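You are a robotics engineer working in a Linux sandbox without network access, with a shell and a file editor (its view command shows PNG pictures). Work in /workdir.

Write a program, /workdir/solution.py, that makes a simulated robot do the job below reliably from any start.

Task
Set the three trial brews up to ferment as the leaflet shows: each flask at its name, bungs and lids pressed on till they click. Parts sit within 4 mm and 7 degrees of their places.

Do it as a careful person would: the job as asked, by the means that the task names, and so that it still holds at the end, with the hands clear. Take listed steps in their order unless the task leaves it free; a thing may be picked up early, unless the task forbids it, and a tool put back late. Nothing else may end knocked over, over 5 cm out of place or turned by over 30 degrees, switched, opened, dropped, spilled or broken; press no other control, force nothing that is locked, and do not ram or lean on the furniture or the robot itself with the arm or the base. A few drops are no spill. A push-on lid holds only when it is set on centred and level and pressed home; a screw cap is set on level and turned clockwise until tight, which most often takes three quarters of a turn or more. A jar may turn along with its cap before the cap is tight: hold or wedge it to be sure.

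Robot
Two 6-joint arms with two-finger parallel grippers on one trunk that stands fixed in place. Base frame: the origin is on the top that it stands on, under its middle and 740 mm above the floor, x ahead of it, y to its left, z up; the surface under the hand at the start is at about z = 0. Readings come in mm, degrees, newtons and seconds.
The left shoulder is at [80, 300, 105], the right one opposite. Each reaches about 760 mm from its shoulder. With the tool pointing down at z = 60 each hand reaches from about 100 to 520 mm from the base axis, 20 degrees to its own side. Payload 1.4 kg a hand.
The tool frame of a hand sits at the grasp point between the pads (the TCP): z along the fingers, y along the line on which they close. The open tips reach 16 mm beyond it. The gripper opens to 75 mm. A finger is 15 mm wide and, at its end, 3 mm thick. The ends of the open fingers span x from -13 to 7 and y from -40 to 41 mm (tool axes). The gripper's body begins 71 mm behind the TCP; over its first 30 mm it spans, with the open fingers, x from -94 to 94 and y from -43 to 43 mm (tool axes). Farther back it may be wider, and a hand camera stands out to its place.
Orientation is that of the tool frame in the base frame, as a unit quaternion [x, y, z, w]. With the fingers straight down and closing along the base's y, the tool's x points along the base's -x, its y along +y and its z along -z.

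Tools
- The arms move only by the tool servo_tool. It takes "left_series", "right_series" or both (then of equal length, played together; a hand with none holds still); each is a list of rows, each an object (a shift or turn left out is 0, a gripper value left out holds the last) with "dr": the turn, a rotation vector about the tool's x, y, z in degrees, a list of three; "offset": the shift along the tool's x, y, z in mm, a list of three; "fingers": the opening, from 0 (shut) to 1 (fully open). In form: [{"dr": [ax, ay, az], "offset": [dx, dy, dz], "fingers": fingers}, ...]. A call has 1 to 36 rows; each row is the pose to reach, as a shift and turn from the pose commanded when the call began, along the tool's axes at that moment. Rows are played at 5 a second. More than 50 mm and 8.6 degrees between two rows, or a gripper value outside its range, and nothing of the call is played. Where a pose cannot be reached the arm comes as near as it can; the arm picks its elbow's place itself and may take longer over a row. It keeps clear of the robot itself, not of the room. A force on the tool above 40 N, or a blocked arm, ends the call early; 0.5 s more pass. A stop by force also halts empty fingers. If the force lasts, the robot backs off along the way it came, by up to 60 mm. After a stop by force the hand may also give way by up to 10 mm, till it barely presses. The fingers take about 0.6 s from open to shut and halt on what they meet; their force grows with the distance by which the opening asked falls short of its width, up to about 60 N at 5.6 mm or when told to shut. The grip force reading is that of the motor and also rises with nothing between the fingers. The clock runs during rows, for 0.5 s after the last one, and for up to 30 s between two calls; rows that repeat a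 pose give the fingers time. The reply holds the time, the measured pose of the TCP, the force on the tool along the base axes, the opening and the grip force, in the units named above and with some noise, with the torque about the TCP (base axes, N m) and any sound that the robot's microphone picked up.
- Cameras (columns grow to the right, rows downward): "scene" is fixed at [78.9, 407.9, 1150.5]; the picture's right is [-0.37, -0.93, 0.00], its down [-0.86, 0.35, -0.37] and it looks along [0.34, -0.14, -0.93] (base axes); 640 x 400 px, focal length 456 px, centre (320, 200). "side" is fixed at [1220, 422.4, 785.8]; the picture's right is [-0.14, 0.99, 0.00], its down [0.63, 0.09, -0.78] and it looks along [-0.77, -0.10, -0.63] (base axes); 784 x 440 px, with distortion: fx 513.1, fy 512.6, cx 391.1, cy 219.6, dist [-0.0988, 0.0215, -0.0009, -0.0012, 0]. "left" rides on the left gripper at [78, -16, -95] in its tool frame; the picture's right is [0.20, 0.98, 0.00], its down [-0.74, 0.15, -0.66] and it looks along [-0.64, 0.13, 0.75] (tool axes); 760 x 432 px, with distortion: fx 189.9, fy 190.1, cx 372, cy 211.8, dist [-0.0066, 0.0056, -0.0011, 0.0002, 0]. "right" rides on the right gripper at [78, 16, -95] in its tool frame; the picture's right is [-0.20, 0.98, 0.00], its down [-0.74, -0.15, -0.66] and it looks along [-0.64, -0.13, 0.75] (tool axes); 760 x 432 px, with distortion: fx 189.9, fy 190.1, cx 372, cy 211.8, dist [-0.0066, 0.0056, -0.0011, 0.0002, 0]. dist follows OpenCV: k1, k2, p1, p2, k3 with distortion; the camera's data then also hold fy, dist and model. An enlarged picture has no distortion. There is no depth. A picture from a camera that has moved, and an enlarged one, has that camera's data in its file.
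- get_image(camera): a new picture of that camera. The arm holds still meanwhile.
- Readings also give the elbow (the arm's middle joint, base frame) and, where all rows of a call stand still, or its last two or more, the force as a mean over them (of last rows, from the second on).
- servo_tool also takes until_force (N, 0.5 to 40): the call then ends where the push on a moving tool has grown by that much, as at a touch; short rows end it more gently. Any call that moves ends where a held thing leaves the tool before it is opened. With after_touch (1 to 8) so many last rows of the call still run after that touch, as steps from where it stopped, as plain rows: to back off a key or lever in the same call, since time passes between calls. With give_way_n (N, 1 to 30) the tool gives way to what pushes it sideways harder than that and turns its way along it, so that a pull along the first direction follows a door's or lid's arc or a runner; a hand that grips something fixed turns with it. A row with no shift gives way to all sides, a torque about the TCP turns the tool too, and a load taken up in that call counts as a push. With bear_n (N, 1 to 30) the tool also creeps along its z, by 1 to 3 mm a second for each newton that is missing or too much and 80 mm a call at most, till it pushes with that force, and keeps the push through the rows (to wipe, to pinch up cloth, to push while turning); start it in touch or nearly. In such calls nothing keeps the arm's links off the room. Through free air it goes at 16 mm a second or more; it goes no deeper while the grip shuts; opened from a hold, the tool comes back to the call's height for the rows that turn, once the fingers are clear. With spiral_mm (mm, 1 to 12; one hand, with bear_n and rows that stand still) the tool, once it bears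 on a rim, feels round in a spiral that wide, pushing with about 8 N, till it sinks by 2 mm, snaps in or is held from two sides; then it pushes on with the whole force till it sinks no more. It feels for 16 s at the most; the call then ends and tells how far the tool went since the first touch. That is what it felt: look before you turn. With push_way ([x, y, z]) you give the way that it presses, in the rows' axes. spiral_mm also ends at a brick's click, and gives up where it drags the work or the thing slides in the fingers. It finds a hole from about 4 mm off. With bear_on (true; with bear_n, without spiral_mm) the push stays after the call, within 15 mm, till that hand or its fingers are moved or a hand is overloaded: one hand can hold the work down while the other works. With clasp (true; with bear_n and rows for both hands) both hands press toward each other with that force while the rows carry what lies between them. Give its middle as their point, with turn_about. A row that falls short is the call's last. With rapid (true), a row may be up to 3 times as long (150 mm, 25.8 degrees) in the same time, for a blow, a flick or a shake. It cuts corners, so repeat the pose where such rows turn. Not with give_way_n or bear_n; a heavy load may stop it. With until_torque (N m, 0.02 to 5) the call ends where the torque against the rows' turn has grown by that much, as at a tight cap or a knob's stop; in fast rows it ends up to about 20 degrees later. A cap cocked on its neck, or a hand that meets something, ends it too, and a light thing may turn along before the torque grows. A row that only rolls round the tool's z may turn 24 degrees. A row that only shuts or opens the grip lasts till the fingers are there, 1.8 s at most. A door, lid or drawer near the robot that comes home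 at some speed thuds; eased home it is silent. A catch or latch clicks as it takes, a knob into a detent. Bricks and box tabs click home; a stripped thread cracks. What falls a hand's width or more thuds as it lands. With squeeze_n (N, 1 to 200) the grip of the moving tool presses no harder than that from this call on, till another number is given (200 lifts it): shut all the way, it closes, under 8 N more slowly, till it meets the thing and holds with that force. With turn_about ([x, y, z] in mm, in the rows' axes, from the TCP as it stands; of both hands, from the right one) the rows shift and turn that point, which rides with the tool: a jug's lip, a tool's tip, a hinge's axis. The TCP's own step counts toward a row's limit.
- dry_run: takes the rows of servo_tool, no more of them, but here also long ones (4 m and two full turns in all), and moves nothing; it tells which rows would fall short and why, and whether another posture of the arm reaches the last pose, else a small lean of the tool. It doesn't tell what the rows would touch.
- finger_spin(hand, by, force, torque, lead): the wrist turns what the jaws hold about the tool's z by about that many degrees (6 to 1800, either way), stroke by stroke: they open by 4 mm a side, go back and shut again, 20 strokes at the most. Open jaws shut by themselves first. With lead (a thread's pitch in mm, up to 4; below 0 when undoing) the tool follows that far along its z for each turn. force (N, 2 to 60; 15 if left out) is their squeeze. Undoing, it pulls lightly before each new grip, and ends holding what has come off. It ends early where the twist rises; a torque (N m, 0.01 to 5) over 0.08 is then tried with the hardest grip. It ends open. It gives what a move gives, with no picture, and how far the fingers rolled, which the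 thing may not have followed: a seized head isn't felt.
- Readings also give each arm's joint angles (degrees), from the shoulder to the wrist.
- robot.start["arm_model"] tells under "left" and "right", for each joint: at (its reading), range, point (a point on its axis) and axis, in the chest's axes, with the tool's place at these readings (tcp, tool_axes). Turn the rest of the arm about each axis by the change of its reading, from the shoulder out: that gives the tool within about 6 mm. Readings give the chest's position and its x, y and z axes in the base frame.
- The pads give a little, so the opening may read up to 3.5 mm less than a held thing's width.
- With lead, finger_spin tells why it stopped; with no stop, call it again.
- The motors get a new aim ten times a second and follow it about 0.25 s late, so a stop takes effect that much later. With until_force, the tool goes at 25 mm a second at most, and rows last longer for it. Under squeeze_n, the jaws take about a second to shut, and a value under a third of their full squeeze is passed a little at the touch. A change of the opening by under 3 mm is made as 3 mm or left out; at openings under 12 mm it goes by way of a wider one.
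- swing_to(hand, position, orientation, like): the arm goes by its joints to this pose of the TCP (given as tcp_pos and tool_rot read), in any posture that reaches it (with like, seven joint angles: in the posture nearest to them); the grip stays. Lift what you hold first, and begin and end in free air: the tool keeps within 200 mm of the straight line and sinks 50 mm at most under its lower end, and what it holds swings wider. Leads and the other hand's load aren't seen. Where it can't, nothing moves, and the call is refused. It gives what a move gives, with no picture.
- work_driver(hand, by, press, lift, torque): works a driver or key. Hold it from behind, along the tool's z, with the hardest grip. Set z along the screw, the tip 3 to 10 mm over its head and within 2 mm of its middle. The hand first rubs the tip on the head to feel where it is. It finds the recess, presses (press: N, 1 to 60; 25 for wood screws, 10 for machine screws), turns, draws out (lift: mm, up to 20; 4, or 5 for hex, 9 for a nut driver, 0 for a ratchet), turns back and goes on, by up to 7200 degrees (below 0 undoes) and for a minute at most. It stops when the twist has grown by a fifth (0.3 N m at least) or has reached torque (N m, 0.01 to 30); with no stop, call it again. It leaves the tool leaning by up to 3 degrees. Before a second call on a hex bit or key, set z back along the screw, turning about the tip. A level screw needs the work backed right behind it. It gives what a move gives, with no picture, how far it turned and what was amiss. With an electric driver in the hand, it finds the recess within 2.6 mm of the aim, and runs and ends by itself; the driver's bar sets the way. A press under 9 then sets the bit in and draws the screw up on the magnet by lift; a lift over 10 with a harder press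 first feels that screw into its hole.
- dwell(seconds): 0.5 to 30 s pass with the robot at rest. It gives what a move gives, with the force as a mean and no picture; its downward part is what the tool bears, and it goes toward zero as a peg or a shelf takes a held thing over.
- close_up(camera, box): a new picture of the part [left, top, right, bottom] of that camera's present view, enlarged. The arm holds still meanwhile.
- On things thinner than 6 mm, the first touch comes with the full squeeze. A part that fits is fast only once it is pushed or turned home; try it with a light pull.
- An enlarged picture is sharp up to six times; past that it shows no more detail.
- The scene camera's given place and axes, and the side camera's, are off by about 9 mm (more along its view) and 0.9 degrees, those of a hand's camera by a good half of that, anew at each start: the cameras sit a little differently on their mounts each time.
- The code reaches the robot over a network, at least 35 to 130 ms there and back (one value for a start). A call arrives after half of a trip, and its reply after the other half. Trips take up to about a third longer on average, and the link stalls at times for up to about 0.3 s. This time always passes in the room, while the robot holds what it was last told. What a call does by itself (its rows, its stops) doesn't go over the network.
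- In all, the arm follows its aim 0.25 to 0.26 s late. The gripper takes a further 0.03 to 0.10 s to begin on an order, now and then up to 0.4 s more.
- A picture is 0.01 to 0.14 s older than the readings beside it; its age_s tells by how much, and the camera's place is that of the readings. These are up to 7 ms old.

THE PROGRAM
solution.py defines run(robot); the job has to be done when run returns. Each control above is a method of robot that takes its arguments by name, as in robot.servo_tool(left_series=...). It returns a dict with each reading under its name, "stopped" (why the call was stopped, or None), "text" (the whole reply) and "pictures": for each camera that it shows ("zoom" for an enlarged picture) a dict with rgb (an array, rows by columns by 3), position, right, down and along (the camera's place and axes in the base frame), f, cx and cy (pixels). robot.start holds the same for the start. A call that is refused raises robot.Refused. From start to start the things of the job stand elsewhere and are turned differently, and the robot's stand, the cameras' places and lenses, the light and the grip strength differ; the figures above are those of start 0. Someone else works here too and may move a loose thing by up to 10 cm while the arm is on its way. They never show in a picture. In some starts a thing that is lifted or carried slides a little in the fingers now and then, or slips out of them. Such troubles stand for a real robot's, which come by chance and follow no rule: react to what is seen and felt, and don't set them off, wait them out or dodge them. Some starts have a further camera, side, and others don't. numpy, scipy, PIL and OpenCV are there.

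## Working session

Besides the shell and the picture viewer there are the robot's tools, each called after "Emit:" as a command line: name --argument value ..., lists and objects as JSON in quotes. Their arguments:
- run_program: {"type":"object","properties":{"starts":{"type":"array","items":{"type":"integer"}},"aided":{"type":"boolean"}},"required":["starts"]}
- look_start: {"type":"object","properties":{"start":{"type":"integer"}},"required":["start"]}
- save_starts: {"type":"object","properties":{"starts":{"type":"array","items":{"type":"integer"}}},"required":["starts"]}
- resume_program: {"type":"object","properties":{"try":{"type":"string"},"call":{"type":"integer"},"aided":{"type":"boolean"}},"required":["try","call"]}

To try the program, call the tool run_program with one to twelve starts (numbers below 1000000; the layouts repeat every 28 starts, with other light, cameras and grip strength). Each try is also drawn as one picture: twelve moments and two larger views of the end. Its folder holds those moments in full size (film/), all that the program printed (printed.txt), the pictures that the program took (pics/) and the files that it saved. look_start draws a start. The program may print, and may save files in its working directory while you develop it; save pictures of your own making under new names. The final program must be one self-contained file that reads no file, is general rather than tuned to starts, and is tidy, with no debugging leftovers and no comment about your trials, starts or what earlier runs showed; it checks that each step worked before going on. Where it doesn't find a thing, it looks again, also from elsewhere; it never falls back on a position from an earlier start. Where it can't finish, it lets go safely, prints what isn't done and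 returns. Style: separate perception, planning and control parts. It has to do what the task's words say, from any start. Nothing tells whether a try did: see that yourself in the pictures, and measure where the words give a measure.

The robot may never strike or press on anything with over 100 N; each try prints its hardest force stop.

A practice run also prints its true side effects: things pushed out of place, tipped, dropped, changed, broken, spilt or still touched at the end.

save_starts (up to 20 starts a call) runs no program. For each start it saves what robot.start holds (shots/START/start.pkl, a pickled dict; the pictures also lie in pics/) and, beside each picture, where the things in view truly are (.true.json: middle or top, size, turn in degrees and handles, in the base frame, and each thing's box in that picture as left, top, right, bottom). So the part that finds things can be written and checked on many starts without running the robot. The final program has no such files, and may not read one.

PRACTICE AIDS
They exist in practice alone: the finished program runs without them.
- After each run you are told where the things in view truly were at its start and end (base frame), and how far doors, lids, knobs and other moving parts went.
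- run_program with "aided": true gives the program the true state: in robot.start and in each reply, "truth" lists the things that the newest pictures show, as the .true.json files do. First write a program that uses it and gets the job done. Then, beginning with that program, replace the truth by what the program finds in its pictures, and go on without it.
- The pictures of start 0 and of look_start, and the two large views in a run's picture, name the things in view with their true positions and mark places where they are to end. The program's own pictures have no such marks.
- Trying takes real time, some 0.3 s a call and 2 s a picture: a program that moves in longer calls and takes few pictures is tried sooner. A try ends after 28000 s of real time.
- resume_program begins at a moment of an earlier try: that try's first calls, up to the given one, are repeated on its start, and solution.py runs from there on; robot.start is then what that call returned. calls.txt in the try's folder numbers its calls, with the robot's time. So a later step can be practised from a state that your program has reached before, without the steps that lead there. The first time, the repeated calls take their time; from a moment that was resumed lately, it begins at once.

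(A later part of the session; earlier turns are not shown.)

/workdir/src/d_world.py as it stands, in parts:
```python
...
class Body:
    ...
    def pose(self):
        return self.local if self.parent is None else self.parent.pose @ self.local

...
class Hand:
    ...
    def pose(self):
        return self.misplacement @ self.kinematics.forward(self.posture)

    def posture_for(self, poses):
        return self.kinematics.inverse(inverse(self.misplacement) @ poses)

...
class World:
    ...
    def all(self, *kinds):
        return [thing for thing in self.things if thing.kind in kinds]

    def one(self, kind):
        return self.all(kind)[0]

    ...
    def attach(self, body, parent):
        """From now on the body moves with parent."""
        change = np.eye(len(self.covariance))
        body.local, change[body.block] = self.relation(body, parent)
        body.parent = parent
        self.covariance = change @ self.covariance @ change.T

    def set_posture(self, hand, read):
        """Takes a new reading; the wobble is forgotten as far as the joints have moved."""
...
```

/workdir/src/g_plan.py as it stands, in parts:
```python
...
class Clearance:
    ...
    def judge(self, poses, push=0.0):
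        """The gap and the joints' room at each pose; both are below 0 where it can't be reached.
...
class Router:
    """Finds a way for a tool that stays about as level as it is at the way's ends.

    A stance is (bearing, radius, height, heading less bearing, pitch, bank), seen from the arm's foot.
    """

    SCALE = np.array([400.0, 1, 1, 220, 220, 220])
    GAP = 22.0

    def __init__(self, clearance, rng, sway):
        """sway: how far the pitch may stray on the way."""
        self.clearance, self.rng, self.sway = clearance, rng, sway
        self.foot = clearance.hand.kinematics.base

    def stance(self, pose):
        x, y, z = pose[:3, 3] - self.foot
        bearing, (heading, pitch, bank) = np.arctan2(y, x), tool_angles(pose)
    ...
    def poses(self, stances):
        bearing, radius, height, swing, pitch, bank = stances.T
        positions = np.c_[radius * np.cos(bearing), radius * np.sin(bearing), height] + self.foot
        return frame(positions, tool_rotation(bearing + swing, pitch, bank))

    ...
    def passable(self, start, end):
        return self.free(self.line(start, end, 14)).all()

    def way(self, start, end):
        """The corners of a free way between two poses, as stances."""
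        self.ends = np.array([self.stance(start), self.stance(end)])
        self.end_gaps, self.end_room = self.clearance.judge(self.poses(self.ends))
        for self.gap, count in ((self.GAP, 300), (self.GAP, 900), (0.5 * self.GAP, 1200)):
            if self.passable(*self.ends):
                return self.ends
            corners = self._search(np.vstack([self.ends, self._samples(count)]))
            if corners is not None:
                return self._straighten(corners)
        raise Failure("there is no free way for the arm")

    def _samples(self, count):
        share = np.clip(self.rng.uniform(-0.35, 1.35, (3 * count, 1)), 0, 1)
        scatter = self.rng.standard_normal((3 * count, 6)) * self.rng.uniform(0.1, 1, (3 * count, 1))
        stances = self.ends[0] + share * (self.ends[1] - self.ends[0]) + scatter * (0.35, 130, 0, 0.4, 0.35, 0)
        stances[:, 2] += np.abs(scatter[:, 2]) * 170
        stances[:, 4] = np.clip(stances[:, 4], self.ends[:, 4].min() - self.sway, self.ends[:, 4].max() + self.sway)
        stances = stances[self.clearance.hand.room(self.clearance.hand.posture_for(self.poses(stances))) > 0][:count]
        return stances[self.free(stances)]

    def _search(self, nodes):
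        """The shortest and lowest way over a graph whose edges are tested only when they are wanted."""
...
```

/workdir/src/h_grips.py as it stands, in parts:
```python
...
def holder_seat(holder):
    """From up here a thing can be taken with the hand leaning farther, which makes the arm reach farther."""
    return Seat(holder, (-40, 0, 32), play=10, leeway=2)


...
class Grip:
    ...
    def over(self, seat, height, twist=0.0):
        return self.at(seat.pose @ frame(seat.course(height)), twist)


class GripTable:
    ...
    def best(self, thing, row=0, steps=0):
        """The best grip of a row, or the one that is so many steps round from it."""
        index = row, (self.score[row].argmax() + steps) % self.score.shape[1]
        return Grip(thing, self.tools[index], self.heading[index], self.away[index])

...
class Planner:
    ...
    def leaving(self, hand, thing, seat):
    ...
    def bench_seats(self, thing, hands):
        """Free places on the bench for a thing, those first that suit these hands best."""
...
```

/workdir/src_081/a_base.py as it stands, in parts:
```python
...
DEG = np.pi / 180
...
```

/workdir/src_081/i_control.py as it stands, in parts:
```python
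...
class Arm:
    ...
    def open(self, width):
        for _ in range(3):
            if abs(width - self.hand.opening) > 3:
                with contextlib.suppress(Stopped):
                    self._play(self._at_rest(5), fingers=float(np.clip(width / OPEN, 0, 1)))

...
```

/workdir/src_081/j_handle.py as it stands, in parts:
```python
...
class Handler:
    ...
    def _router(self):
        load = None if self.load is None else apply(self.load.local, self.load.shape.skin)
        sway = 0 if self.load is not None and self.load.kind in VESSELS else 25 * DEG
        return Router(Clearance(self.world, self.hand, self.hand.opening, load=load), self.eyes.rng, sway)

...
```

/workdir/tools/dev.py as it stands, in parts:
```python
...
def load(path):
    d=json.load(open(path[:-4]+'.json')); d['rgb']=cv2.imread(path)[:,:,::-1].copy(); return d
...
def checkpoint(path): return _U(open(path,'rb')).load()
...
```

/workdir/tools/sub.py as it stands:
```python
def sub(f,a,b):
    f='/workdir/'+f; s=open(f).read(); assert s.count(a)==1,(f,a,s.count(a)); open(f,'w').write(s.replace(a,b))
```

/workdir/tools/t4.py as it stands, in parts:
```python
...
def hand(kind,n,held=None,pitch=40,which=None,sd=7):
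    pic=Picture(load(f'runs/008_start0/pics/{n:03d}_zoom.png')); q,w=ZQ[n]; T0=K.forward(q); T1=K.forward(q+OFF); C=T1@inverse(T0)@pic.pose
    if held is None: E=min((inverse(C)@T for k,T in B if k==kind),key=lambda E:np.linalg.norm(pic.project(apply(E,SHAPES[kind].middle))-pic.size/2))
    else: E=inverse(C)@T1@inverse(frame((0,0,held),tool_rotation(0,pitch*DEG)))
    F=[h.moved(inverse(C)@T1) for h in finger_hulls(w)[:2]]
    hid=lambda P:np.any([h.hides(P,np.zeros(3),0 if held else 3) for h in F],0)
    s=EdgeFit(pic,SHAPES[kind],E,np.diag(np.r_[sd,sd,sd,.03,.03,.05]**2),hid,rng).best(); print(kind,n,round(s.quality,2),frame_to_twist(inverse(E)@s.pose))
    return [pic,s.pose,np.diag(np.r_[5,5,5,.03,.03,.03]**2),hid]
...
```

```bash
cd /workdir; cut -c1-150 runs/085_start223/log.txt | grep -v "round\| bear " | awk '/checkpoint 860/{f=1} f' | head -120; ls runs/085_start223/*.pkl
```

```text
== checkpoint 860 placed 12 real 1834 wait 1706
[860 t965] place lid:ci
 chose None 0.52 [-17.6 203.3]
 [860 t965] park R 1.22
 [860 t965] take L lid h168/p-20 on holder
  [866] left lid 85/85 at [-17.6 203.5  -0.5] tilt 0.0
  [867] glide miss [ 0.7 -0.1  0.4] z 35.1
  [868] come_in miss [ 0.7 -1.2  1. ] z 20.6
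  [869] left lid 80/80 at [-17.6 203.5  -0.6] tilt 0.0
  [870] shut 40.3 30.3
  [871] left lid 82/82 at [-6.2  0.4 20. ] tilt 0.3 w 40.3
  [872] glide miss [ 0.1 -2.  -1.3] z 49.1
  [873] left lid 90/90 at [-6.3  0.4 20.1] tilt 0.4 w 40.3
 [873 t989] put L on holder
  leaving 0.53 h46/p-20
  FAIL put there is no free way for the arm
 [874 t989] recover there is no free way for the arm
 [874 t989] put L on holder
  leaving 0.53 h46/p-20
  FAIL put there is no free way for the arm
 [875 t989] recover there is no free way for the arm
 [875 t989] put L on holder
  leaving 0.53 h46/p-20
  FAIL put there is no free way for the arm
[876 t989] recover there is no free way for the arm
leaving 0.56 h75/p-20
[876 t989] put L on bench
 leaving 0.56 h75/p-20
 FAIL put there is no free way for the arm
[877 t989] recover there is no free way for the arm
leaving 0.56 h75/p-20
[877 t989] put L on bench
 leaving 0.56 h75/p-20
 FAIL put there is no free way for the arm
[878 t989] recover there is no free way for the arm
leaving 0.56 h75/p-20
[878 t989] put L on bench
 leaving 0.56 h75/p-20
 FAIL put there is no free way for the arm
[879 t989] recover there is no free way for the arm
leaving 0.56 h75/p-20
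[879 t989] put L on bench
 leaving 0.56 h75/p-20
 FAIL put there is no free way for the arm
[880 t989] recover there is no free way for the arm
leaving 0.56 h75/p-20
[880 t989] put L on bench
 leaving 0.56 h75/p-20
 FAIL put there is no free way for the arm
[881 t989] recover there is no free way for the arm
leaving 0.56 h75/p-20
[881 t989] put L on bench
 leaving 0.56 h75/p-20
 FAIL put there is no free way for the arm
[882 t989] recover there is no free way for the arm
leaving 0.56 h75/p-20
[882 t989] put L on bench
 leaving 0.56 h75/p-20
 [887] left lid 88/88 off [-64.4  16.1  44.6] tilt [-3.   0.2] w 40.3
 [890] scene lid 75/79 off [-1.1  1.4 33.1] tilt [-0.2 -0.1] w 40.3
 [891] side lid 75/75 off [-1.5  1.5 34. ] tilt [-0.1 -0.2] w 40.3
 [892] left lid 85/84 off [-1.5  1.5 33.9] tilt [-0.2 -0.2] w 40.3
 [893] come_in miss [-1.8 -2.2 -0.3] z 34.6
 [894] left lid 86/86 off [-1.4  1.3 13.7] tilt [ 0.1 -0.4] w 40.3
 [894 t1014] _lower L on bench h75/p-20
  [895] glide miss [ 0.1 -1.8  0.6] z 28.4
  [896] left lid 84/84 off [-0.5 -0.5  7.4] tilt [-0.1 -0. ] w 40.3
  [897] glide miss [ 0.1 -0.7 -0.2] z 20.8
  [898] left lid 81/81 off [ 0.5 -0.1 -0.2] tilt [ 0.1 -0.4] w 40.3
  [899] press 2.0 [461.6 271.   20. ] F [1.0, 0.9, 2.5]
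  [900] left lid 79/79 off [ 0.1 -0.8 -1. ] tilt [ 0.2 -0.1] w 40.3
 [900 t1019] _let_go L on bench h75/p-20
[902 t1023] confirm L lid on bench
 [903] glide miss [ 0.  -0.4 -2.5] z 62.3
 [904] left lid 85/85 at [460.4 270.1  -1.7] tilt 0.5
[904 t1026] place lid:ci
 chose None 1.02 [460.5 270. ]
 [904 t1026] park R 1.22
 [904 t1026] take L lid h15/p35 on holder
  [910] left lid 85/85 at [461.4 270.9  -0.9] tilt 0.0
  [911] glide miss [-2.6 -0.  -1. ] z 30.6
  [912] come_in miss [-1.1 -0.6 -0.1] z 18.4
  [913] left lid 70/71 at [461.6 271.   -1. ] tilt 0.2
  [914] come_in miss [-1.3 -0.4 -0.4] z 18.1
  [915] left lid 70/70 at [461.7 271.   -1. ] tilt 0.3
  [916] shut 40.0 31.7
  [917] left lid 77/77 at [ 6.4  0.7 19. ] tilt 0.8 w 40.0
  [918] glide miss [ 0.4 -0.8 -1.2] z 47.1
  [919] left lid 75/74 at [ 6.5  0.6 18.9] tilt 0.2 w 40.0
 [919 t1048] put L on holder
  leaving 0.88 h-74/p34
  [923] left lid 77/77 off [-28.1  37.3  63.8] tilt [ 8.5 -0.1] w 40.0
  [926] scene holder 49/49 off [ 0.5 -0.5 23.3] tilt [ 0.2 -0.2] w 40.0
  [927] side holder 81/81, lid NO 79/- off [ 0.5 -0.5 23.3] tilt [ 0.2 -0.2] w 40.0
  [928] left holder 81/81, lid 62/63 off [ 0.3 -0.6 23.1] tilt [ 0.3 -0.1] w 40.0
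  [929] come_in miss [-1.2 -0.2  0.1] z 65.5
  [930] left holder 79/79, lid 63/63 off [ 1.3 -1.1 14.4] tilt [0.2 0.2] w 40.0
  [930 t1059] _lower L on holder h-74/p34
   [931] glide miss [-0.3 -0.1  0.8] z 59.4
   [932] left holder 77/77, lid 62/61 off [ 1.3 -0.4  8. ] tilt [-0.  0.] w 40.0
   [933] glide miss [-1.2 -0.1 -0.4] z 51.0
   [934] left holder 77/77, lid 60/60 off [ 1.1 -0.7 -0.3] tilt [0. 0.] w 40.0
   [935] press 2.0 [ 254.  -110.2   50.5] F [0.6, -1.9, 1.9]
   [936] left holder 77/76, lid 66/66 off [ 1.1 -0.3 -0.9] tilt [ 0.  -0.1] w 40.0
  [936 t1064] _let_go L on holder h-74/p34
 [938 t1068] confirm L lid on holder
  [939] glide miss [-0.4 -0.8 -1.7] z 87.0
  [940] left holder 73/74, lid 82/82 at [-40.6   1.6  29.7] tilt 0.2
== checkpoint 940 placed 12 real 2006 wait 1854
[940 t1071] place lid:ci
 chose ('lid', 'cider') 0.77 [ 257.  -113.4]
 [940 t1071] park R 1.22
 [940 t1071] take L lid h-74/p55 on cup
  [945] left lid 71/71 at [-40.1   0.8  30.9] tilt 0.3
  [946] glide miss [-0.2 -1.   1.1] z 65.9
  [947] come_in miss [-0.1 -0.3  0.4] z 49.4
  [948] left lid 67/67 at [-40.    0.7  30.9] tilt 0.2
  [949] shut 40.0 31.2
  [950] left lid 69/69 at [12.1  0.3 13.1] tilt 0.7 w 40.0
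  [951] glide miss [-0.4 -0.8 -1.1] z 63.4
runs/085_start223/ck_1050.pkl
runs/085_start223/ck_170.pkl
runs/085_start223/ck_242.pkl
runs/085_start223/ck_319.pkl
runs/085_start223/ck_436.pkl
runs/085_start223/ck_497.pkl
runs/085_start223/ck_529.pkl
runs/085_start223/ck_56.pkl
runs/085_start223/ck_615.pkl
runs/085_start223/ck_658.pkl
runs/085_start223/ck_700.pkl
runs/085_start223/ck_734.pkl
runs/085_start223/ck_768.pkl
runs/085_start223/ck_815.pkl
runs/085_start223/ck_860.pkl
runs/085_start223/ck_940.pkl
runs/085_start223/ck_96.pkl
runs/085_start223/ck_988.pkl
runs/085_start223/moves.pkl
```

```bash
cd /workdir; cat src/i_control*; sed -n 1,226p src/a_base.py
```

```text
# ======================================================================================
# CONTROL: moving a soft arm exactly
# ======================================================================================

class Stopped(Failure):
    """The robot ended a move early."""


class Arm:
    """Drives one arm. Goals are true poses; the commands lead them by what friction and load take away."""

    ROW_SHIFT, ROW_TURN, ROWS = 50.0, 8.6 * DEG, 36
    MOST_LEAD = 11 * DEG          # a large joint that trails its command by more counts as blocked
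    READING_WEIGHTS = 1 / np.array([0.1, 0.1, 0.1, 0.001, 0.001, 0.001]) ** 2

    def __init__(self, link, world, side):
        self.link, self.world, self.side = link, world, side
        self.hand = world.hands[side]
        self.kinematics = self.hand.kinematics
        self.push = np.zeros(3)          # the force that the tool is to exert
        self.bias = np.zeros(6)          # what the last approaches fell short by
        self.in_step = False             # whether the commanded pose is known exactly
        self._read(link.start)
        self.hand.command, self.hand.home = self.hand.read, self.hand.pose[:3, 3]

    def _read(self, reply):
        """The joint angles are coarse; the tool's pose sharpens them."""
        posture = self.kinematics.from_reading(reply[self.side + "_joint angles"])
        tool, jacobian = self.kinematics.forward(posture), self.kinematics.jacobian(posture)
        turned = Rotation.from_quat(reply[self.side + "_tool_rot"]) * Rotation.from_matrix(tool[:3, :3].T)
        miss = np.r_[reply[self.side + "_tcp_pos"] - tool[:3, 3], turned.as_rotvec()]
        weighted = jacobian.T * self.READING_WEIGHTS
        step = np.linalg.solve(weighted @ jacobian + np.eye(6) / (0.04 * DEG) ** 2, weighted @ miss)
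        self.world.set_posture(self.hand, posture + step)
        self.hand.opening, self.grip_force = reply[self.side + "_width"], reply[self.side + "_finger_force"]

    def synchronise(self):
        """Makes the robot's commanded pose, from which rows are counted, a known one. Needs free air."""
        if not self.in_step:
            self._swing(self._command(self.hand.posture))

    def _swing(self, command):
        tool = self.kinematics.forward(command)
        reply = self.link.call("swing_to", hand=self.side, position=tool[:3, 3].tolist(),
                               orientation=Rotation.from_matrix(tool[:3, :3]).as_quat().tolist(),
                               like=self.kinematics.to_reading(command))
        self._read(reply)
        self.hand.command, self.in_step = command, not reply["stopped"]
        if reply["stopped"]:
            self.hand.command = self.hand.read
            raise Stopped(reply["stopped"])

    def _command(self, posture, way=0.0, push=None):
        """What to command to have a true posture, with the joints moving the given way (-1 to 1)."""
        lag = self.kinematics.lag_for(posture, self.push if push is None else push)
        lag += way * self.kinematics.friction(posture, lag) + self.bias
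        command = posture - self.hand.departure(posture - self.hand.errors[0], lag) + lag
        return np.clip(command, self.kinematics.low + 0.3 * DEG, self.kinematics.high - 0.3 * DEG)

    def _bearable(self, posture):
        """The most force, up or down, with which rows may end: far from its command, the arm counts as blocked."""
        give = np.linalg.norm(self.kinematics.jacobian(posture)[:3] @ self.kinematics.lag_for(posture, UP))
        return 22 / max(give - 4, 1.4)

    def _row_lengths(self, postures):
        """The steps between postures, as shares of the longest row."""
        tools = self.kinematics.forward(postures)
        shifts = np.linalg.norm(np.diff(tools[:, :3, 3], axis=0), axis=1)
        turns = Rotation.from_matrix(tools[:-1, :3, :3].transpose(0, 2, 1) @ tools[1:, :3, :3]).magnitude()
        return np.maximum(shifts / self.ROW_SHIFT, turns / self.ROW_TURN)

    def _play(self, commands, fingers=None, **options):
        path = np.vstack([self.hand.command, commands])
        path = np.concatenate([np.linspace(a, b, int(length / 0.9) + 2)[1:]
                               for (a, b), length in zip(itertools.pairwise(path), self._row_lengths(path))])
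        for batch in np.array_split(path, 1 + (len(path) - 1) // self.ROWS):
            twists = [frame_to_twist(inverse(self.kinematics.forward(self.hand.command)) @ tool)
                      for tool in self.kinematics.forward(batch)]
            rows = [{"offset": twist[:3].tolist(), "dr": np.degrees(twist[3:]).tolist()} for twist in twists]
            if fingers is not None:
                rows = [{**row, "fingers": fingers} for row in rows]
            reply = self.link.call("servo_tool", **{self.side + "_series": rows}, **options)
            self.hand.command = batch[-1]
            self._read(reply)
            if reply["stopped"]:
                self.hand.command, self.bias, self.in_step = self.hand.read, np.zeros(6), False
                raise Stopped(reply["stopped"])
            short = re.search(r"out of reach\D*(\d+)(.*)", reply["text"])
            if short:
                self.hand.command, self.bias, self.in_step = batch[int(short[1]) - 1], np.zeros(6), False
                self.world.berth += 4 * ("meet" in short[2])
                raise Stopped(short[0])

    def _move(self, postures, ways):
        """Goes through true postures: by rows, or in short swings where the load is too much for rows."""
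        commands = [self._command(posture, way) for posture, way in zip(postures, ways)]
        if self.push[2] > min(map(self._bearable, postures)):
            for command in commands[::-2][::-1]:
                self._swing(command)
        else:
            self._play(commands)

    def _postures(self, poses):
        postures = self.hand.posture_for(poses)
        if np.any(self.hand.room(postures) < -2 * DEG):
            raise Failure("the arm can't reach there")
        return postures

    def follow_postures(self, postures, pace):
        """Goes from where the arm is through true postures, easing in and out. pace: share of the longest row."""
        postures = np.vstack([self.hand.posture, postures])
        along = np.r_[0, np.cumsum(self._row_lengths(postures) + 1e-9)]
        count = int(along[-1] / pace) + 5
        steps = np.minimum(np.minimum(np.arange(count) + 1, count - 0.5 - np.arange(count)), 4)
        marks = np.cumsum(steps) * along[-1] / steps.sum()
        rows, before = (np.array([np.interp(at, along, joint) for joint in postures.T]).T
                        for at in (marks, marks - 0.2))
        self._move(rows, np.tanh((rows - before) / (0.15 * DEG)))

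    def follow(self, poses, pace):
        self.bias = np.zeros(6)
        self.follow_postures(self._postures(poses), pace)

    def glide(self, goal, pace=0.15):
        """Goes straight to a pose."""
        start = self.hand.pose
        twist = frame_to_twist(inverse(start) @ goal)
        shares = np.linspace(0, 1, int(np.linalg.norm(twist[:3]) / 8) + 2)[1:]
        self.follow_postures(self._postures(np.array([start @ twist_to_frame(s * twist) for s in shares])), pace)

    def back_off(self, shift, pace):
        """Goes straight by a shift, leaning the tool no more than the joints need."""
        start, postures = self.hand.pose, []
        leaned = frame(start[:3, 3], start[:3, :3] @ turn(1, np.array(sorted(range(-60, 61), key=abs)) * DEG))
        room = self.hand.room(self.hand.posture)
        for distance in np.linspace(0, np.linalg.norm(shift), 30)[1:]:
            choices = self.hand.posture_for(shifted(leaned, distance * unit(shift)))
            postures += list(choices[self.hand.room(choices) > min(room + 0.03 * DEG * distance, 2 * DEG)][:1])
        if not postures:
            raise Failure("the arm can't back off")
        self.follow_postures(postures, pace)

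    def come_in(self, goal, start):
        """Backs off and brings every joint up to its goal from one side, so that friction acts as foreseen."""
        end, begin = self._postures(np.array([goal, start]))
        way = np.where(np.abs(end - begin) > 0.2 * DEG, np.sign(end - begin), 1)
        run = way * np.maximum(np.abs(end - begin), 0.7 * DEG)
        postures = end - run * np.array([1, 1, 0.75, 0.5, 0.3, 0.15, 0.05, 0])[:, None]
        self._move(postures, [np.sign(postures[0] - self.hand.posture)] * 2 + [way] * 6)
        self.bias += 0.6 * np.clip(end - self.hand.posture, -1.5 * DEG, 1.5 * DEG)

    def bear(self, force, posture=None, rows=3):
        """Changes the force with which the tool bears down, while it stays where it is or goes to a posture.

        The force grows over several calls, lest the robot take the arm for blocked.
        """
        self.push = -force * UP
        command = self._command(self.hand.posture if posture is None else posture)
        self.world.shake(self.hand)
        lead_before, lead = self._row_lengths(np.array([self.hand.command, self.hand.read, command]))
        with contextlib.suppress(Stopped):
            for aim in np.linspace(self.hand.command, command, max(int((lead - lead_before) / 0.95), 0) + 2)[1:-1]:
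                self._ramp([aim], rows)
        self._ramp([command], rows)

    def press(self, force, goal):
        """Goes to a goal while bearing down. A hard push is eased again before the call ends."""
        posture = self._postures(goal)
        force = min(force, self.MOST_LEAD / np.abs(self.kinematics.lag_for(posture, UP)[:3]).max())
        steady = self._bearable(posture)
        if force <= steady:
            return self.bear(force, posture)
        if -self.push[2] < steady - 2:
            self.bear(steady, posture)
        self.push = -steady * UP
        hard, eased = self._command(posture, push=-force * UP), self._command(posture)
        self.world.shake(self.hand)
        self._ramp([self.hand.command + hard - eased, hard, hard, eased], 3)

    def _ramp(self, commands, rows):
        ramps = [np.linspace(a, b, rows + 1)[1:] for a, b in itertools.pairwise([self.hand.command, *commands])]
        self._play(np.vstack([*ramps, commands[-1]]))

    def _at_rest(self, rows):
        """Rows that keep the arm where it is, even when the gripper shakes its friction loose."""
        self.bias = np.zeros(6)
        return [self._command(self.hand.posture)] * rows

    def open(self, width):
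        for _ in range(3):
            if abs(width - self.hand.opening) > 3:
                with contextlib.suppress(Stopped):
                    self._play(self._at_rest(5), fingers=float(np.clip(width / OPEN, 0, 1)))

    def shut(self, squeeze):
        for _ in range(3):
            self._play(self._at_rest(10), fingers=0.0, squeeze_n=squeeze)
            if self.grip_force > 0.5 * squeeze:
                return


"""Sets up the three trial brews as the leaflet shows.

Parts of this file:
  MODEL       frames, the arm's kinematics and the shapes of the things
  PERCEPTION  finding things in pictures, and a filter that calibrates arm and cameras from them
  PLANNING    grips and collision-free ways
  CONTROL     moving the soft arm exactly, and pressing with it
  TASK        the leaflet's steps, each checked before the next

Lengths are in mm and angles in radians, unless a name says otherwise.
"""
import contextlib
import copy
import itertools
import re

import cv2
import numpy as np
from scipy.ndimage import gaussian_filter1d
from scipy.sparse.csgraph import dijkstra
from scipy.spatial import ConvexHull, KDTree
from scipy.spatial.transform import Rotation

DEG = np.pi / 180
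UP = np.array([0.0, 0.0, 1.0])


class Failure(Exception):
    """A step that can't be done as things stand."""


class Link:
    """The robot, with its refusals turned into failures and a count of the clicks that it heard."""

    def __init__(self, robot):
        self.robot, self.start, self.clicks = robot, robot.start, 0

    def call(self, control, **arguments):
        try:
            reply = getattr(self.robot, control)(**arguments)
        except self.robot.Refused as refusal:
            raise Failure(f"{control} was refused: {refusal}") from None
        self.clicks += bool(re.search("heard:.*(snap|click)", reply["text"]))
        return reply


# ======================================================================================
# MODEL: frames
# ======================================================================================

def unit(v):
    return v / np.maximum(np.linalg.norm(v, axis=-1, keepdims=True), 1e-9)


def wrap(angle):
    return (angle + np.pi) % (2 * np.pi) - np.pi


def turn(axis, angle):
    """Rotation matrices about x, y or z (axis 0, 1, 2), for any shape of angle."""
    c, s = np.cos(angle), np.sin(angle)
    i, j = (axis + 1) % 3, (axis + 2) % 3
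    out = np.zeros(np.shape(angle) + (3, 3))
    out[..., axis, axis] = 1
    out[..., i, i] = out[..., j, j] = c
    out[..., j, i] = s
    out[..., i, j] = -s
    return out


def frame(position=(0, 0, 0), rotation=np.eye(3)):
    out = np.zeros(np.broadcast_shapes(np.shape(position)[:-1], rotation.shape[:-2]) + (4, 4))
    out[..., :3, :3], out[..., :3, 3], out[..., 3, 3] = rotation, position, 1
    return out


def upright(position, yaw=0.0):
    return frame(position, turn(2, yaw))


def inverse(pose):
    return frame(-pose[:3, :3].T @ pose[:3, 3], pose[:3, :3].T)


def apply(pose, points):
    return np.asarray(points, float) @ pose[:3, :3].T + pose[:3, 3]


def shifted(pose, shift):
    return frame(pose[..., :3, 3] + shift, pose[..., :3, :3])


def twist_to_frame(twist):
    return frame(twist[:3], cv2.Rodrigues(np.array(twist[3:], float))[0])


def frame_to_twist(pose):
    return np.r_[pose[:3, 3], Rotation.from_matrix(pose[:3, :3]).as_rotvec()]


def yaw_of(pose):
    return np.arctan2(pose[1, 0], pose[0, 0])


def tilt_of(pose):
    return np.arccos(np.clip(pose[2, 2], -1, 1))


def cross_matrix(v):
    return np.array([[0, -v[2], v[1]], [v[2], 0, -v[0]], [-v[1], v[0], 0]])


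def adjoint(pose):
    """Carries a small twist from the axes of pose into those of its parent."""
    out = np.zeros((6, 6))
    out[:3, :3] = out[3:, 3:] = pose[:3, :3]
    out[:3, 3:] = cross_matrix(pose[:3, 3]) @ pose[:3, :3]
    return out


# ======================================================================================
# MODEL: the arm
# ======================================================================================

TOOL_DOWN = np.diag([-1.0, 1.0, -1.0])


def tool_rotation(heading, pitch, bank=0.0):
    """A tool that leans from straight down by pitch towards heading, its closing line off level by bank."""
    return turn(2, heading) @ turn(0, bank) @ turn(1, -np.asarray(pitch)) @ TOOL_DOWN


def tool_angles(tool):
    """Heading, pitch and bank, for any batch of tool poses."""
    return (np.arctan2(-tool[..., 0, 1], tool[..., 1, 1]), np.arctan2(-tool[..., 2, 0], -tool[..., 2, 2]),
            np.arcsin(np.clip(tool[..., 2, 1], -1, 1)))


class Kinematics:
    """One arm. Joints are counted from the posture with the upper arm up and the tool down."""

    AXES = (2, 1, 1, 1, 0, 2)
    LINKS = np.array([[20, 0, 105], [0, 0, 264], [245, 0, 60], [0, 0, -74], [0, 0, 0], [-44, 0, -166.3]])
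    MASSES = ((1, (0, 0, 132), 1.47), (2, (122, 0, 54), 0.98), (3, (0, 0, -50), 0.47),
              (4, (0, 0, -10), 0.4), (5, (0, 0, -70), 0.7))
    STIFFNESS = np.array([80.0, 80, 80, 10, 10, 10])                 # N m per radian
    # How far a moving joint stops short: without load, and for each N m of its motor.
    FRICTION = np.array([[0.25, 0.12, 0.1, 0.1, 0.32, 0.4], [0.05, 0.067, 0.065, 0.28, 0.28, 0.28]]) * DEG

    def __init__(self, side):
        self.side = side
        self.sign = 1 if side == "left" else -1
        self.base = np.array([60.0, 300 * self.sign, 0])
        self.low = np.array([-160.5 - 12.5 * self.sign, -88, -88, -178, -88, -118]) * DEG
        self.high = np.array([160.5 - 12.5 * self.sign, 118, 85, -2, 88, 118]) * DEG

    def from_reading(self, angles):
        a, s = angles, self.sign
        return np.array([-s * a[0], a[1], a[3] - 90, a[4] - 90, s * (a[5] - 90), s * a[6]]) * DEG

    def to_reading(self, q):
        q, s = np.degrees(q).tolist(), self.sign
        return [-s * q[0], q[1], 0.0, q[2] + 90, q[3] + 90, s * q[4] + 90, s * q[5]]

    def links(self, q):
        """Origins and rotations of the six links, and the TCP, for any batch of postures."""
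        q = np.asarray(q, float)
        origin, rotation = np.broadcast_to(self.base, q.shape[:-1] + (3,)), np.eye(3)
        origins, rotations = [], []
        for j, axis in enumerate(self.AXES):
            rotation = rotation @ turn(axis, q[..., j])
            origins.append(origin)
            rotations.append(rotation)
            origin = origin + rotation @ self.LINKS[j]
        return np.stack(origins, -2), np.stack(rotations, -3), origin

    def forward(self, q):
        _, rotations, tcp = self.links(q)
        return frame(tcp, rotations[..., 5, :, :] @ TOOL_DOWN)

    def jacobian(self, q):
        """The TCP's shift and turn in base axes for each joint."""
        origins, rotations, tcp = self.links(q)
        axes = rotations[np.arange(6), :, self.AXES]
        return np.vstack([np.cross(axes, tcp - origins).T, axes.T])

    def lag_for(self, q, force):
        """How far the motors must aim ahead for the TCP to exert a force."""
        return 1e-3 * self.jacobian(q)[:3].T @ force / self.STIFFNESS

    def friction(self, q, lag):
        return self.FRICTION[0] + self.FRICTION[1] * np.abs(self.STIFFNESS * lag - self.gravity_torque(q))

    def gravity_torque(self, q):
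        origins, rotations, _ = self.links(q)
        axes = rotations[np.arange(6), :, self.AXES]
        torque = np.zeros(6)
        for link, centre, mass in self.MASSES:
            arms = origins[link] + rotations[link] @ centre - origins[:link + 1]
            torque[:link + 1] -= 9.81e-3 * mass * (axes[:link + 1] * np.cross(arms, UP)).sum(1)
        return torque

    def inverse(self, pose):
        """Elbow-up postures for any batch of poses; NaN where the pose is too far."""
        flange = pose[..., :3, :3] @ TOOL_DOWN
        wrist = pose[..., :3, 3] - flange @ self.LINKS[5] - self.base
        bearing = np.arctan2(wrist[..., 1], wrist[..., 0])
        rest = turn(2, -bearing) @ flange
        pitch = np.arctan2(rest[..., 0, 2], rest[..., 2, 2])
        swing = np.arcsin(np.clip(-rest[..., 1, 2], -1, 1))
        roll = np.arctan2(rest[..., 1, 0], rest[..., 1, 1])
        upper, fore, drop = self.LINKS[1, 2], np.linalg.norm(self.LINKS[2]), -self.LINKS[3, 2]
        out = np.hypot(wrist[..., 0], wrist[..., 1]) - self.LINKS[0, 0] + drop * np.sin(pitch)
        height = wrist[..., 2] - self.LINKS[0, 2] + drop * np.cos(pitch)
        cosine = (out ** 2 + height ** 2 - upper ** 2 - fore ** 2) / (2 * upper * fore)
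        bend = np.arccos(np.where(np.abs(cosine) <= 1, cosine, np.nan))
        shoulder = np.arctan2(out, height) - np.arctan2(fore * np.sin(bend), upper + fore * np.cos(bend))
        elbow = bend - np.arctan2(self.LINKS[2, 0], self.LINKS[2, 2])
        return np.stack([bearing, shoulder, elbow, pitch - shoulder - elbow, swing, roll], -1)

    def room(self, q):
        """How far the nearest joint is from its limit, or the arm from full stretch; below 0 if beyond."""
        slack = (q[..., 2] + np.arctan2(self.LINKS[2, 0], self.LINKS[2, 2]) - 10 * DEG) / 2.5
        return np.nan_to_num(np.minimum(np.minimum(q - self.low, self.high - q).min(-1), slack), nan=-1.0)
```

```bash
cd /workdir; cat > /tmp/r.py <<'E'
exec(open('tools/dev.py').read())
def setup():
    J=checkpoint('runs/085_start223/ck_860.pkl'); W=J.world; H=J.handlers[W.hands['left']]
    M=pickle.load(open('runs/085_start223/moves.pkl','rb'))
    lid=min(W.all('lid'),key=lambda t:np.linalg.norm(t.pose[:2,3]-(-17,203)))
    W.set_posture(H.hand,[m for m in M if m['n']==870][0]['read']); H.hand.opening=40.3; W.attach(lid,H.hand)
    W.set_posture(H.hand,[m for m in M if m['n']==872][0]['read'])
    return J,W,H,lid
if __name__=='__main__':
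    J,W,H,lid=setup()
    for seat in (holder_seat(W.one('holder')),J.planner.bench_seats(lid,[H.hand])[0]):
        g=J.planner.leaving(H.hand,lid,seat).best(lid); goal=g.over(seat,seat.hover+4)
        for k in range(4):
            R=H._router(); t=time.time()
            try: c=R.way(H.hand.pose,goal); print('ok',len(c),round(time.time()-t,1)); 
            except Failure: print('fail',round(time.time()-t,1))
        print(R.ends*[57.3,1,1,57.3,57.3,57.3],R.end_gaps,np.degrees(R.end_room),np.degrees(H.hand.posture_for(R.poses(R.ends))))
        S=R._samples(1200); print(len(S),np.histogram(np.degrees(S[:,0]),np.arange(-180,181,20))[0])
E
python3 /tmp/r.py
```

```text
fail 0.7
fail 0.5
fail 0.4
fail 0.5
[[-127.51  112.63   44.02  -71.81  -22.48   -0.72]
 [ -64.9   469.97   69.1   103.62  -22.64   -0.89]] [ 0.71 19.52] [13.13 15.51] [[-159.87  -10.73   50.23  -22.67   13.08  -37.6 ]
 [ -52.21   45.23  -27.18  -18.46  -23.69   90.98]]
494 [  0   8 191  53  17 204  19   1   1   0   0   0   0   0   0   0   0   0]
fail 0.6
fail 0.7
ok 5 0.9
fail 0.6
[[-127.51  112.63   44.02  -71.81  -22.48   -0.72]
 [  -5.54  410.65   48.9    80.98  -22.64   -0.86]] [ 0.71 31.52] [13.13 13.21] [[-159.87  -10.73   50.23  -22.67   13.08  -37.6 ]
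 [   7.51   43.9   -19.2   -15.21  -21.01   66.2 ]]
549 [  0   5 138  53   7  25   8  26 233  52   2   0   0   0   0   0   0   0]
```

```bash
cd /workdir; cat > /tmp/r2.py <<'E'
exec(open('/tmp/r.py').read().split("if __name__")[0])
J,W,H,lid=setup()
seat=J.planner.bench_seats(lid,[H.hand])[0]
g=J.planner.leaving(H.hand,lid,seat).best(lid); goal=g.over(seat,seat.hover+4)
for k in range(30):
    R=H._router()
    try: c=R.way(H.hand.pose,goal); print(R.gap,c*[57.3,1,1,57.3,57.3,57.3]); 
    except Failure: pass
rng=np.random.default_rng(0)
S=rng.uniform([-2.8,60,20,-2,-.8,0],[1,600,400,2,.05,0],(20000,6))
P=R.poses(S); q=H.hand.posture_for(P); ok=H.hand.room(q)>0; S=S[ok]; print(ok.mean())
gaps,room=R.clearance.judge(R.poses(S)); f=(gaps>11)&(room>3*DEG)
print(np.histogram2d(np.degrees(S[f,0]),S[f,1],[np.arange(-160,61,20),np.arange(50,601,50)])[0].astype(int))
print([(t.kind,t.pose[:3,3].round().tolist()) for t in W.things if t.parent is None])
E
python3 /tmp/r2.py
```

```text
11.0 [[-127.51  112.63   44.02  -71.81  -22.48   -0.72]
 [-112.14  144.02   72.87  -65.16  -19.18   -0.73]
 [ -96.36  124.78   96.63  -46.44    2.52   -0.75]
 [ -67.76  159.     85.02  -64.97   -7.28   -0.76]
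 [ -51.22  159.43  120.88    7.32  -12.24   -0.8 ]
 [ -33.66  128.75  131.98   24.58   -5.21   -0.82]
 [  -5.54  410.65   48.9    80.98  -22.64   -0.86]]
0.18745
[[ 0  7 15  6  7  0  0  0  0  0  0]
 [ 0 14 23 19  3  0  0  0  0  0  0]
 [ 1  7 20  6  1  0  0  0  0  0  0]
 [ 0  8 19  9  4  1  1  0  0  0  0]
 [ 0 10 28 26 20 11  7  4  1  1  0]
 [ 0 19 32 21 10  6  5 11  1  2  0]
 [ 0 17 30 28 15  7  2  0  0  0  0]
 [ 1 17 34 38 32 22 20 13  4  0  0]
 [ 0 22 48 42 36 26 22 16  6  2  2]
 [ 0 20 36 40 23 14 12  6  2  0  0]
 [ 0  6 28 16 10  9  2  0  0  0  0]]
[('stand', [431.0, 90.0, 0.0]), ('holder', [219.0, -103.0, 0.0]), ('leaflet', [540.0, -278.0, 0.0])]
```

```bash
cd /workdir; cp -r src src_085; python3 - <<'E'
exec(open('tools/sub.py').read())
sub('src/g_plan.py','''        for self.gap, count in ((self.GAP, 300), (self.GAP, 900), (0.5 * self.GAP, 1200)):
            if self.passable(*self.ends):
                return self.ends
            corners = self._search(np.vstack([self.ends, self._samples(count)]))
''','''        for self.gap, near, far in self.ROUNDS:
            if self.passable(*self.ends):
                return self.ends
            corners = self._search(np.vstack([self.ends, self._usable(self._near_line(3 * near), near),
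                                              self._usable(self._anywhere(6 * far), far)]))
''')
sub('src/g_plan.py','''    GAP = 22.0
''','''    # For each search: the gap to keep, and how many stances are tried near the straight line and anywhere.
    ROUNDS = [(22.0, 300, 0), (22.0, 900, 0), (22.0, 900, 1200), (11.0, 1200, 0), (11.0, 900, 1500), (7.0, 1200, 2000)]
''')
sub('src/g_plan.py','''    def _samples(self, count):
        share = np.clip(self.rng.uniform(-0.35, 1.35, (3 * count, 1)), 0, 1)
        scatter = self.rng.standard_normal((3 * count, 6)) * self.rng.uniform(0.1, 1, (3 * count, 1))
        stances = self.ends[0] + share * (self.ends[1] - self.ends[0]) + scatter * (0.35, 130, 0, 0.4, 0.35, 0)
        stances[:, 2] += np.abs(scatter[:, 2]) * 170
        stances[:, 4] = np.clip(stances[:, 4], self.ends[:, 4].min() - self.sway, self.ends[:, 4].max() + self.sway)
''','''    def _near_line(self, count):
        share = np.clip(self.rng.uniform(-0.35, 1.35, (count, 1)), 0, 1)
        scatter = self.rng.standard_normal((count, 6)) * self.rng.uniform(0.1, 1, (count, 1))
        stances = self.ends[0] + share * (self.ends[1] - self.ends[0]) + scatter * (0.35, 130, 0, 0.4, 0.35, 0)
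        stances[:, 2] += np.abs(scatter[:, 2]) * 170
        return stances

    def _anywhere(self, count):
        margin = np.array([0.4, 0, 0, 0, self.sway, 0])
        stances = self.rng.uniform(self.ends.min(0) - margin, self.ends.max(0) + margin, (count, 6))
        stances[:, 1:4] = self.rng.uniform((80, 40, -1.6), (520, 400, 1.6), (count, 3))
        return stances

    def _usable(self, stances, count):
        """The free ones among so many that can be reached."""
        stances[:, 4] = np.clip(stances[:, 4], self.ends[:, 4].min() - self.sway, self.ends[:, 4].max() + self.sway)
''')
E
cat > /tmp/r3.py <<'E'
exec(open('/tmp/r.py').read().split("if __name__")[0])
J,W,H,lid=setup()
for seat in (holder_seat(W.one('holder')),J.planner.bench_seats(lid,[H.hand])[0]):
    g=J.planner.leaving(H.hand,lid,seat).best(lid); goal=g.over(seat,seat.hover+4)
    for k in range(8):
        R=H._router(); t=time.time()
        try: c=R.way(H.hand.pose,goal); print('ok',R.gap,len(c),round(time.time()-t,1),end=' | '); 
        except Failure: print('fail',round(time.time()-t,1),end=' | ')
    print(); print(c*[57.3,1,1,57.3,57.3,57.3])
E
python3 /tmp/r3.py
```

```text
ok 11.0 7 1.7 | ok 22.0 8 1.2 | ok 22.0 8 0.8 | ok 11.0 6 2.0 | ok 11.0 7 2.0 | ok 11.0 6 1.4 | ok 22.0 7 1.1 | ok 22.0 6 1.0 | 
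[[-127.51  112.63   44.02  -71.81  -22.48   -0.72]
 [-112.45  143.15   82.11  -67.11  -13.94   -0.72]
 [ -81.13  124.39  134.76  -73.57   -0.99   -0.75]
 [ -69.1   296.93  125.88   82.1   -12.24   -0.89]
 [ -70.79  358.39  123.42   73.26  -13.85   -0.78]
 [ -64.9   469.97   69.1   103.62  -22.64   -0.89]]
ok 22.0 7 1.8 | ok 11.0 5 2.7 | ok 22.0 8 1.6 | ok 11.0 6 1.9 | ok 11.0 6 2.2 | ok 7.0 8 3.3 | ok 11.0 6 1.9 | ok 11.0 7 2.3 | 
[[-127.51  112.63   44.02  -71.81  -22.48   -0.72]
 [-111.24  153.01  113.76  -64.43  -13.71   -0.74]
 [ -90.66  141.56   75.93  -74.21   -5.94   -0.74]
 [ -90.78  138.9   115.43  -62.26    0.76   -0.8 ]
 [ -70.94  193.15  135.85   -4.75    2.52   -0.79]
 [ -51.48  115.14   83.89   28.19   -5.59   -0.82]
 [  -5.54  410.65   48.9    80.98  -22.64   -0.86]]
```

```bash
cd /workdir; python3 - <<'E'
exec(open('tools/sub.py').read())
sub('src/g_plan.py','(7.0, 1200, 2000)]','(9.0, 1200, 2000)]')
E
cut -c1-150 runs/085_start215/log.txt | grep -v " bear " | grep -B22 -A12 -m1 "FAIL"; cat src/d_world.py
```

```text
   [602] glide miss [-0.8  0.7 -0.5] z 270.2
   [603] left cup 79/79, float 79/79 off [-0.9  1.1 51.3] tilt [ 0.5 -0. ] w 19.9
   [604] glide miss [-1.1 -0.2 -2.1] z 257.9
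   [605] left cup 80/80, float 76/72 off [-1.2  0.3 39.1] tilt [ 0.6 -0.1] w 19.9
  [605 t635] _let_go L on cup h7/p45
 [606 t637] confirm L float on cup
  [607] glide miss [ 0.4  0.8 -1.9] z 288.2
 [607 t640] park L 1.22
 [609] scene cup 77/77 at [ 0.1 -0.3  6. ] tilt 0.2
 float seen True
== checkpoint 610 placed 10 real 1231 wait 1147
[610 t643] place float:ci
 chose None 0.46 [149.1 281. ]
 [610 t643] park R 1.22
 [610 t643] take L float h31/p-30 on bench
  [611] round scene st ho tu pl gi 
  [613] round left gi wa fl 
  [615] round left fl 
  [616] left float 97/97 at [148.9 280.8   0.3] tilt 0.0
  [617] glide miss [-1.1  0.8  0.1] z 47.5
  [618] come_in miss [-1.   0.2 -0.1] z 33.4
  [619] left float NO 81/92 at [148.9 280.8   0.3] tilt 0.0
  FAIL take the float isn't where it was
[619 t657] recover the float isn't where it was
 [620] glide miss [-0.9  0.4 -1.6] z 71.9
 [620 t660] find float
  [622] fit float [756. 215.] (0.15, 70)
  [623] fit float [862. 121.] (0.17, 71)
  again scene float False [148.9 280.8]
  again right float False [148.9 280.8]
  [625] left float 97/97 at [148.4 281.    0.5] tilt 0.0
[625 t660] place float:ci
 chose None 0.43 [148.4 281. ]
 [625 t660] park R 1.22
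 [625 t660] take L float h31/p-30 on bench
# ======================================================================================
# PERCEPTION: what is known about arms, cameras and things, and how well
# ======================================================================================

def spread(shift, angle_deg):
    """Six standard deviations of a pose; each argument is one number or three."""
    return np.r_[np.broadcast_to(shift, 3), np.broadcast_to(angle_deg, 3) * DEG]


class Body:
    """A thing or a camera, with its pose in the axes of its parent (None is the base)."""

    def __init__(self, kind, local, parent=None):
        self.kind, self.local, self.parent = kind, local, parent
        self.shape = SHAPES.get(kind)
        self.block = None

    @property
    def pose(self):
        return self.local if self.parent is None else self.parent.pose @ self.local

    @property
    def held(self):
        return isinstance(self.parent, Hand)

    @property
    def root(self):
        """The thing at the bottom of the stack that it is in."""
        return self.parent.root if isinstance(self.parent, Body) else self

    @property
    def slack(self):
        """How far it may shift between two looks: it slides in a grip, on the bench, or wobbles in a seat."""
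        if self.held:
            return spread(3, 5)
        return spread((3, 3, 0.1), (0.1, 0.1, 1)) if self.parent is None else spread((1.5, 1.5, 0.5), 1.5)

    @property
    def looks(self):
        """The shapes that it may have now: light from wood tints a lid, and a rubber bung gives in a grip."""
        if self.kind == "lid":
            return [self.shape, TINTED_LID]
        share = (self.parent.opening + 1.2) / self.shape.size if self.kind == "bung" and self.held else 1
        return [self.shape] + [Squashed(self.shape, self.local[1, :3], max(share, 0.8))] * bool(share < 0.97)

    def hulls(self):
        pose = self.pose
        return [hull.moved(pose) for hull in self.shape.hulls]

    def jacobian(self, size):
        """How the errors in the filter move this body, in its own axes."""
        out = np.zeros((6, size))
        if self.parent is not None:
            out += adjoint(inverse(self.local)) @ self.parent.jacobian(size)
        out[:, self.block] += np.eye(6)
        return out

    def correct(self, step):
        self.local = self.local @ twist_to_frame(step)


class Hand:
    """Where a tool truly is. The arm's foot is a little off, and each joint departs from its reading
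    by an offset, by flex and play that follow the motor's torque, and by a wobble."""

    DOUBT = np.array([[0.1, 1, 1, 3, 1.5, 1.5], [0.02, 0.02, 0.02, 0.3, 0.5, 0.5], [0.15, 0.12, 0.12, 0.25, 0.15, 0.15],
                      [0.06, 0.04, 0.04, 0.08, 0.1, 0.1]]) * DEG
    USUAL = np.array([[0] * 6, [-0.02, -0.02, -0.02, -0.3, -0.5, -0.5], [-0.14, -0.14, -0.14, -0.1, -0.05, -0.05],
                      [0] * 6]) * DEG
    shape = None

    def __init__(self, side):
        self.side, self.kinematics = side, Kinematics(side)
        self.foot = Body("foot", frame(self.kinematics.base))
        self.errors = self.USUAL.copy()
        self.read, self.command = np.zeros(6), np.zeros(6)
        self.opening, self.home = OPEN, self.kinematics.base          # home: where the tool was at the start
        self.block = None

    def causes(self, read, lag):
        stiffness = self.kinematics.STIFFNESS
        torque = stiffness * lag - self.kinematics.gravity_torque(read)
        return np.array([np.ones(6), torque, np.tanh(torque / (0.1 * DEG * stiffness)), np.ones(6)])

    def departure(self, read, lag):
        """The true joint angles less the read ones, with the motors aiming lag ahead."""
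        return (self.causes(read, lag) * self.errors).sum(0)

    @property
    def misplacement(self):
        return self.foot.pose @ frame(-self.kinematics.base)

    @property
    def posture(self):
        return self.read + self.departure(self.read, self.command - self.read)

    @property
    def pose(self):
        return self.misplacement @ self.kinematics.forward(self.posture)

    def posture_for(self, poses):
        return self.kinematics.inverse(inverse(self.misplacement) @ poses)

    def room(self, postures):
        """How far the joints are from their limits, truly and as read."""
        return np.minimum(self.kinematics.room(postures), self.kinematics.room(postures - self.errors[0]))

    def balls(self, postures):
        balls = link_balls(self.kinematics, postures)
        balls[..., :3] = apply(self.misplacement, balls[..., :3])
        return balls

    def jacobian(self, size):
        posture = self.posture
        tool = self.kinematics.forward(posture)
        own_axes = np.kron(np.eye(2), tool[:3, :3].T) @ self.kinematics.jacobian(posture)
        out = adjoint(inverse(tool) @ frame(self.kinematics.base)) @ self.foot.jacobian(size)
        out[:, self.block] = np.hstack([own_axes * cause for cause in self.causes(self.read, self.command - self.read)])
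        return out

    def correct(self, step):
        self.errors += step.reshape(self.errors.shape)


class World:
    """A Kalman filter over all bodies and hands."""

    def __init__(self):
        self.covariance = np.zeros((0, 0))
        self.members, self.things = [], []
        self.fence = None
        self.berth = 0.0          # a further margin that the robot wants round itself
        self.daring = 0.0         # from 0 to 1: how far the usual margins are given up
        self.hands = {side: self.add(Hand(side), Hand.DOUBT.ravel()) for side in ("left", "right")}
        for hand in self.hands.values():
            self.add(hand.foot, spread((12, 12, 6), (1, 1, 1.5)))

    def add(self, member, sigmas):
        size = len(self.covariance)
        member.block = slice(size, size + len(sigmas))
        self.covariance = np.pad(self.covariance, (0, len(sigmas)))
        self.members.append(member)
        self.loosen(member, sigmas)
        return member

    def all(self, *kinds):
        return [thing for thing in self.things if thing.kind in kinds]

    def one(self, kind):
        return self.all(kind)[0]

    def carried(self, hand):
        return next((thing for thing in self.things if thing.parent is hand), None)

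    def loosen(self, member, sigmas):
        self.covariance[member.block, member.block] += np.diag(np.square(sigmas))

    def shake(self, hand):
        """The joints may have settled otherwise in their play."""
        self.loosen(hand, np.r_[np.zeros(18), np.full(6, 0.15 * DEG)])

    def reset(self, body, local, parent, sigmas):
        """Forgets where a body was."""
        body.local, body.parent = local, parent
        self.covariance[body.block, :] = self.covariance[:, body.block] = 0
        self.loosen(body, sigmas)

    def relation(self, body, reference):
        """The body's pose in the axes of reference, and how the filter's errors move it."""
        size = len(self.covariance)
        if reference is None:
            return body.pose, body.jacobian(size)
        pose = inverse(reference.pose) @ body.pose
        return pose, body.jacobian(size) - adjoint(inverse(pose)) @ reference.jacobian(size)

    def doubt(self, body, reference):
        """The covariance of the body's pose relative to reference, in the body's axes."""
        jacobian = self.relation(body, reference)[1]
        return jacobian @ self.covariance @ jacobian.T

    def attach(self, body, parent):
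        """From now on the body moves with parent."""
        change = np.eye(len(self.covariance))
        body.local, change[body.block] = self.relation(body, parent)
        body.parent = parent
        self.covariance = change @ self.covariance @ change.T

    def set_posture(self, hand, read):
        """Takes a new reading; the wobble is forgotten as far as the joints have moved."""
        travel = np.abs(read - hand.read)
        keep = np.exp(-(travel + 0.3 * travel.max()) / (5 * DEG))
        rows = np.arange(hand.block.stop - 6, hand.block.stop)
        hand.read = read
        hand.errors[-1] *= keep
        self.covariance[rows, :] *= keep[:, None]
        self.covariance[:, rows] *= keep
        self.covariance[rows, rows] += (1 - keep ** 2) * Hand.DOUBT[-1] ** 2

    def observe(self, body, reference, pose, information, twist=np.zeros(6), limit=np.inf):
        """Takes in that the body lies at pose (moved by twist) in the axes of reference.

        Refuses, and gives False, if that is more than limit standard deviations from what is known.
        """
        values, vectors = np.linalg.eigh((information + information.T) / 2)
        whiten = (vectors * np.sqrt(np.maximum(values, 0))).T
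        total = np.zeros(len(self.covariance))
        for turn_number in range(3):
            believed, jacobian = self.relation(body, reference)
            miss = whiten @ (twist - frame_to_twist(inverse(pose) @ believed))
            effect = whiten @ jacobian
            weight = np.linalg.inv(effect @ self.covariance @ effect.T + np.eye(6))
            if turn_number == 0 and miss @ weight @ miss > limit ** 2:
                return False
            gain = self.covariance @ effect.T @ weight
            step = gain @ (miss + effect @ total) - total
            total += step
            for member in self.members:
                member.correct(step[member.block])
        self.covariance -= gain @ effect @ self.covariance
        self.covariance = (self.covariance + self.covariance.T) / 2
        return True

    def settle(self, thing, seat):
        """Takes in that a thing sits on a seat."""
        place = seat.pose if seat.base is None else inverse(seat.base.pose) @ seat.pose
        sigmas = spread((seat.play, seat.play, 0.3), (0.4, 0.4, 60))
        self.observe(thing, seat.base, upright(place[:3, 3], yaw_of(thing.local)), np.diag(sigmas ** -2))
```

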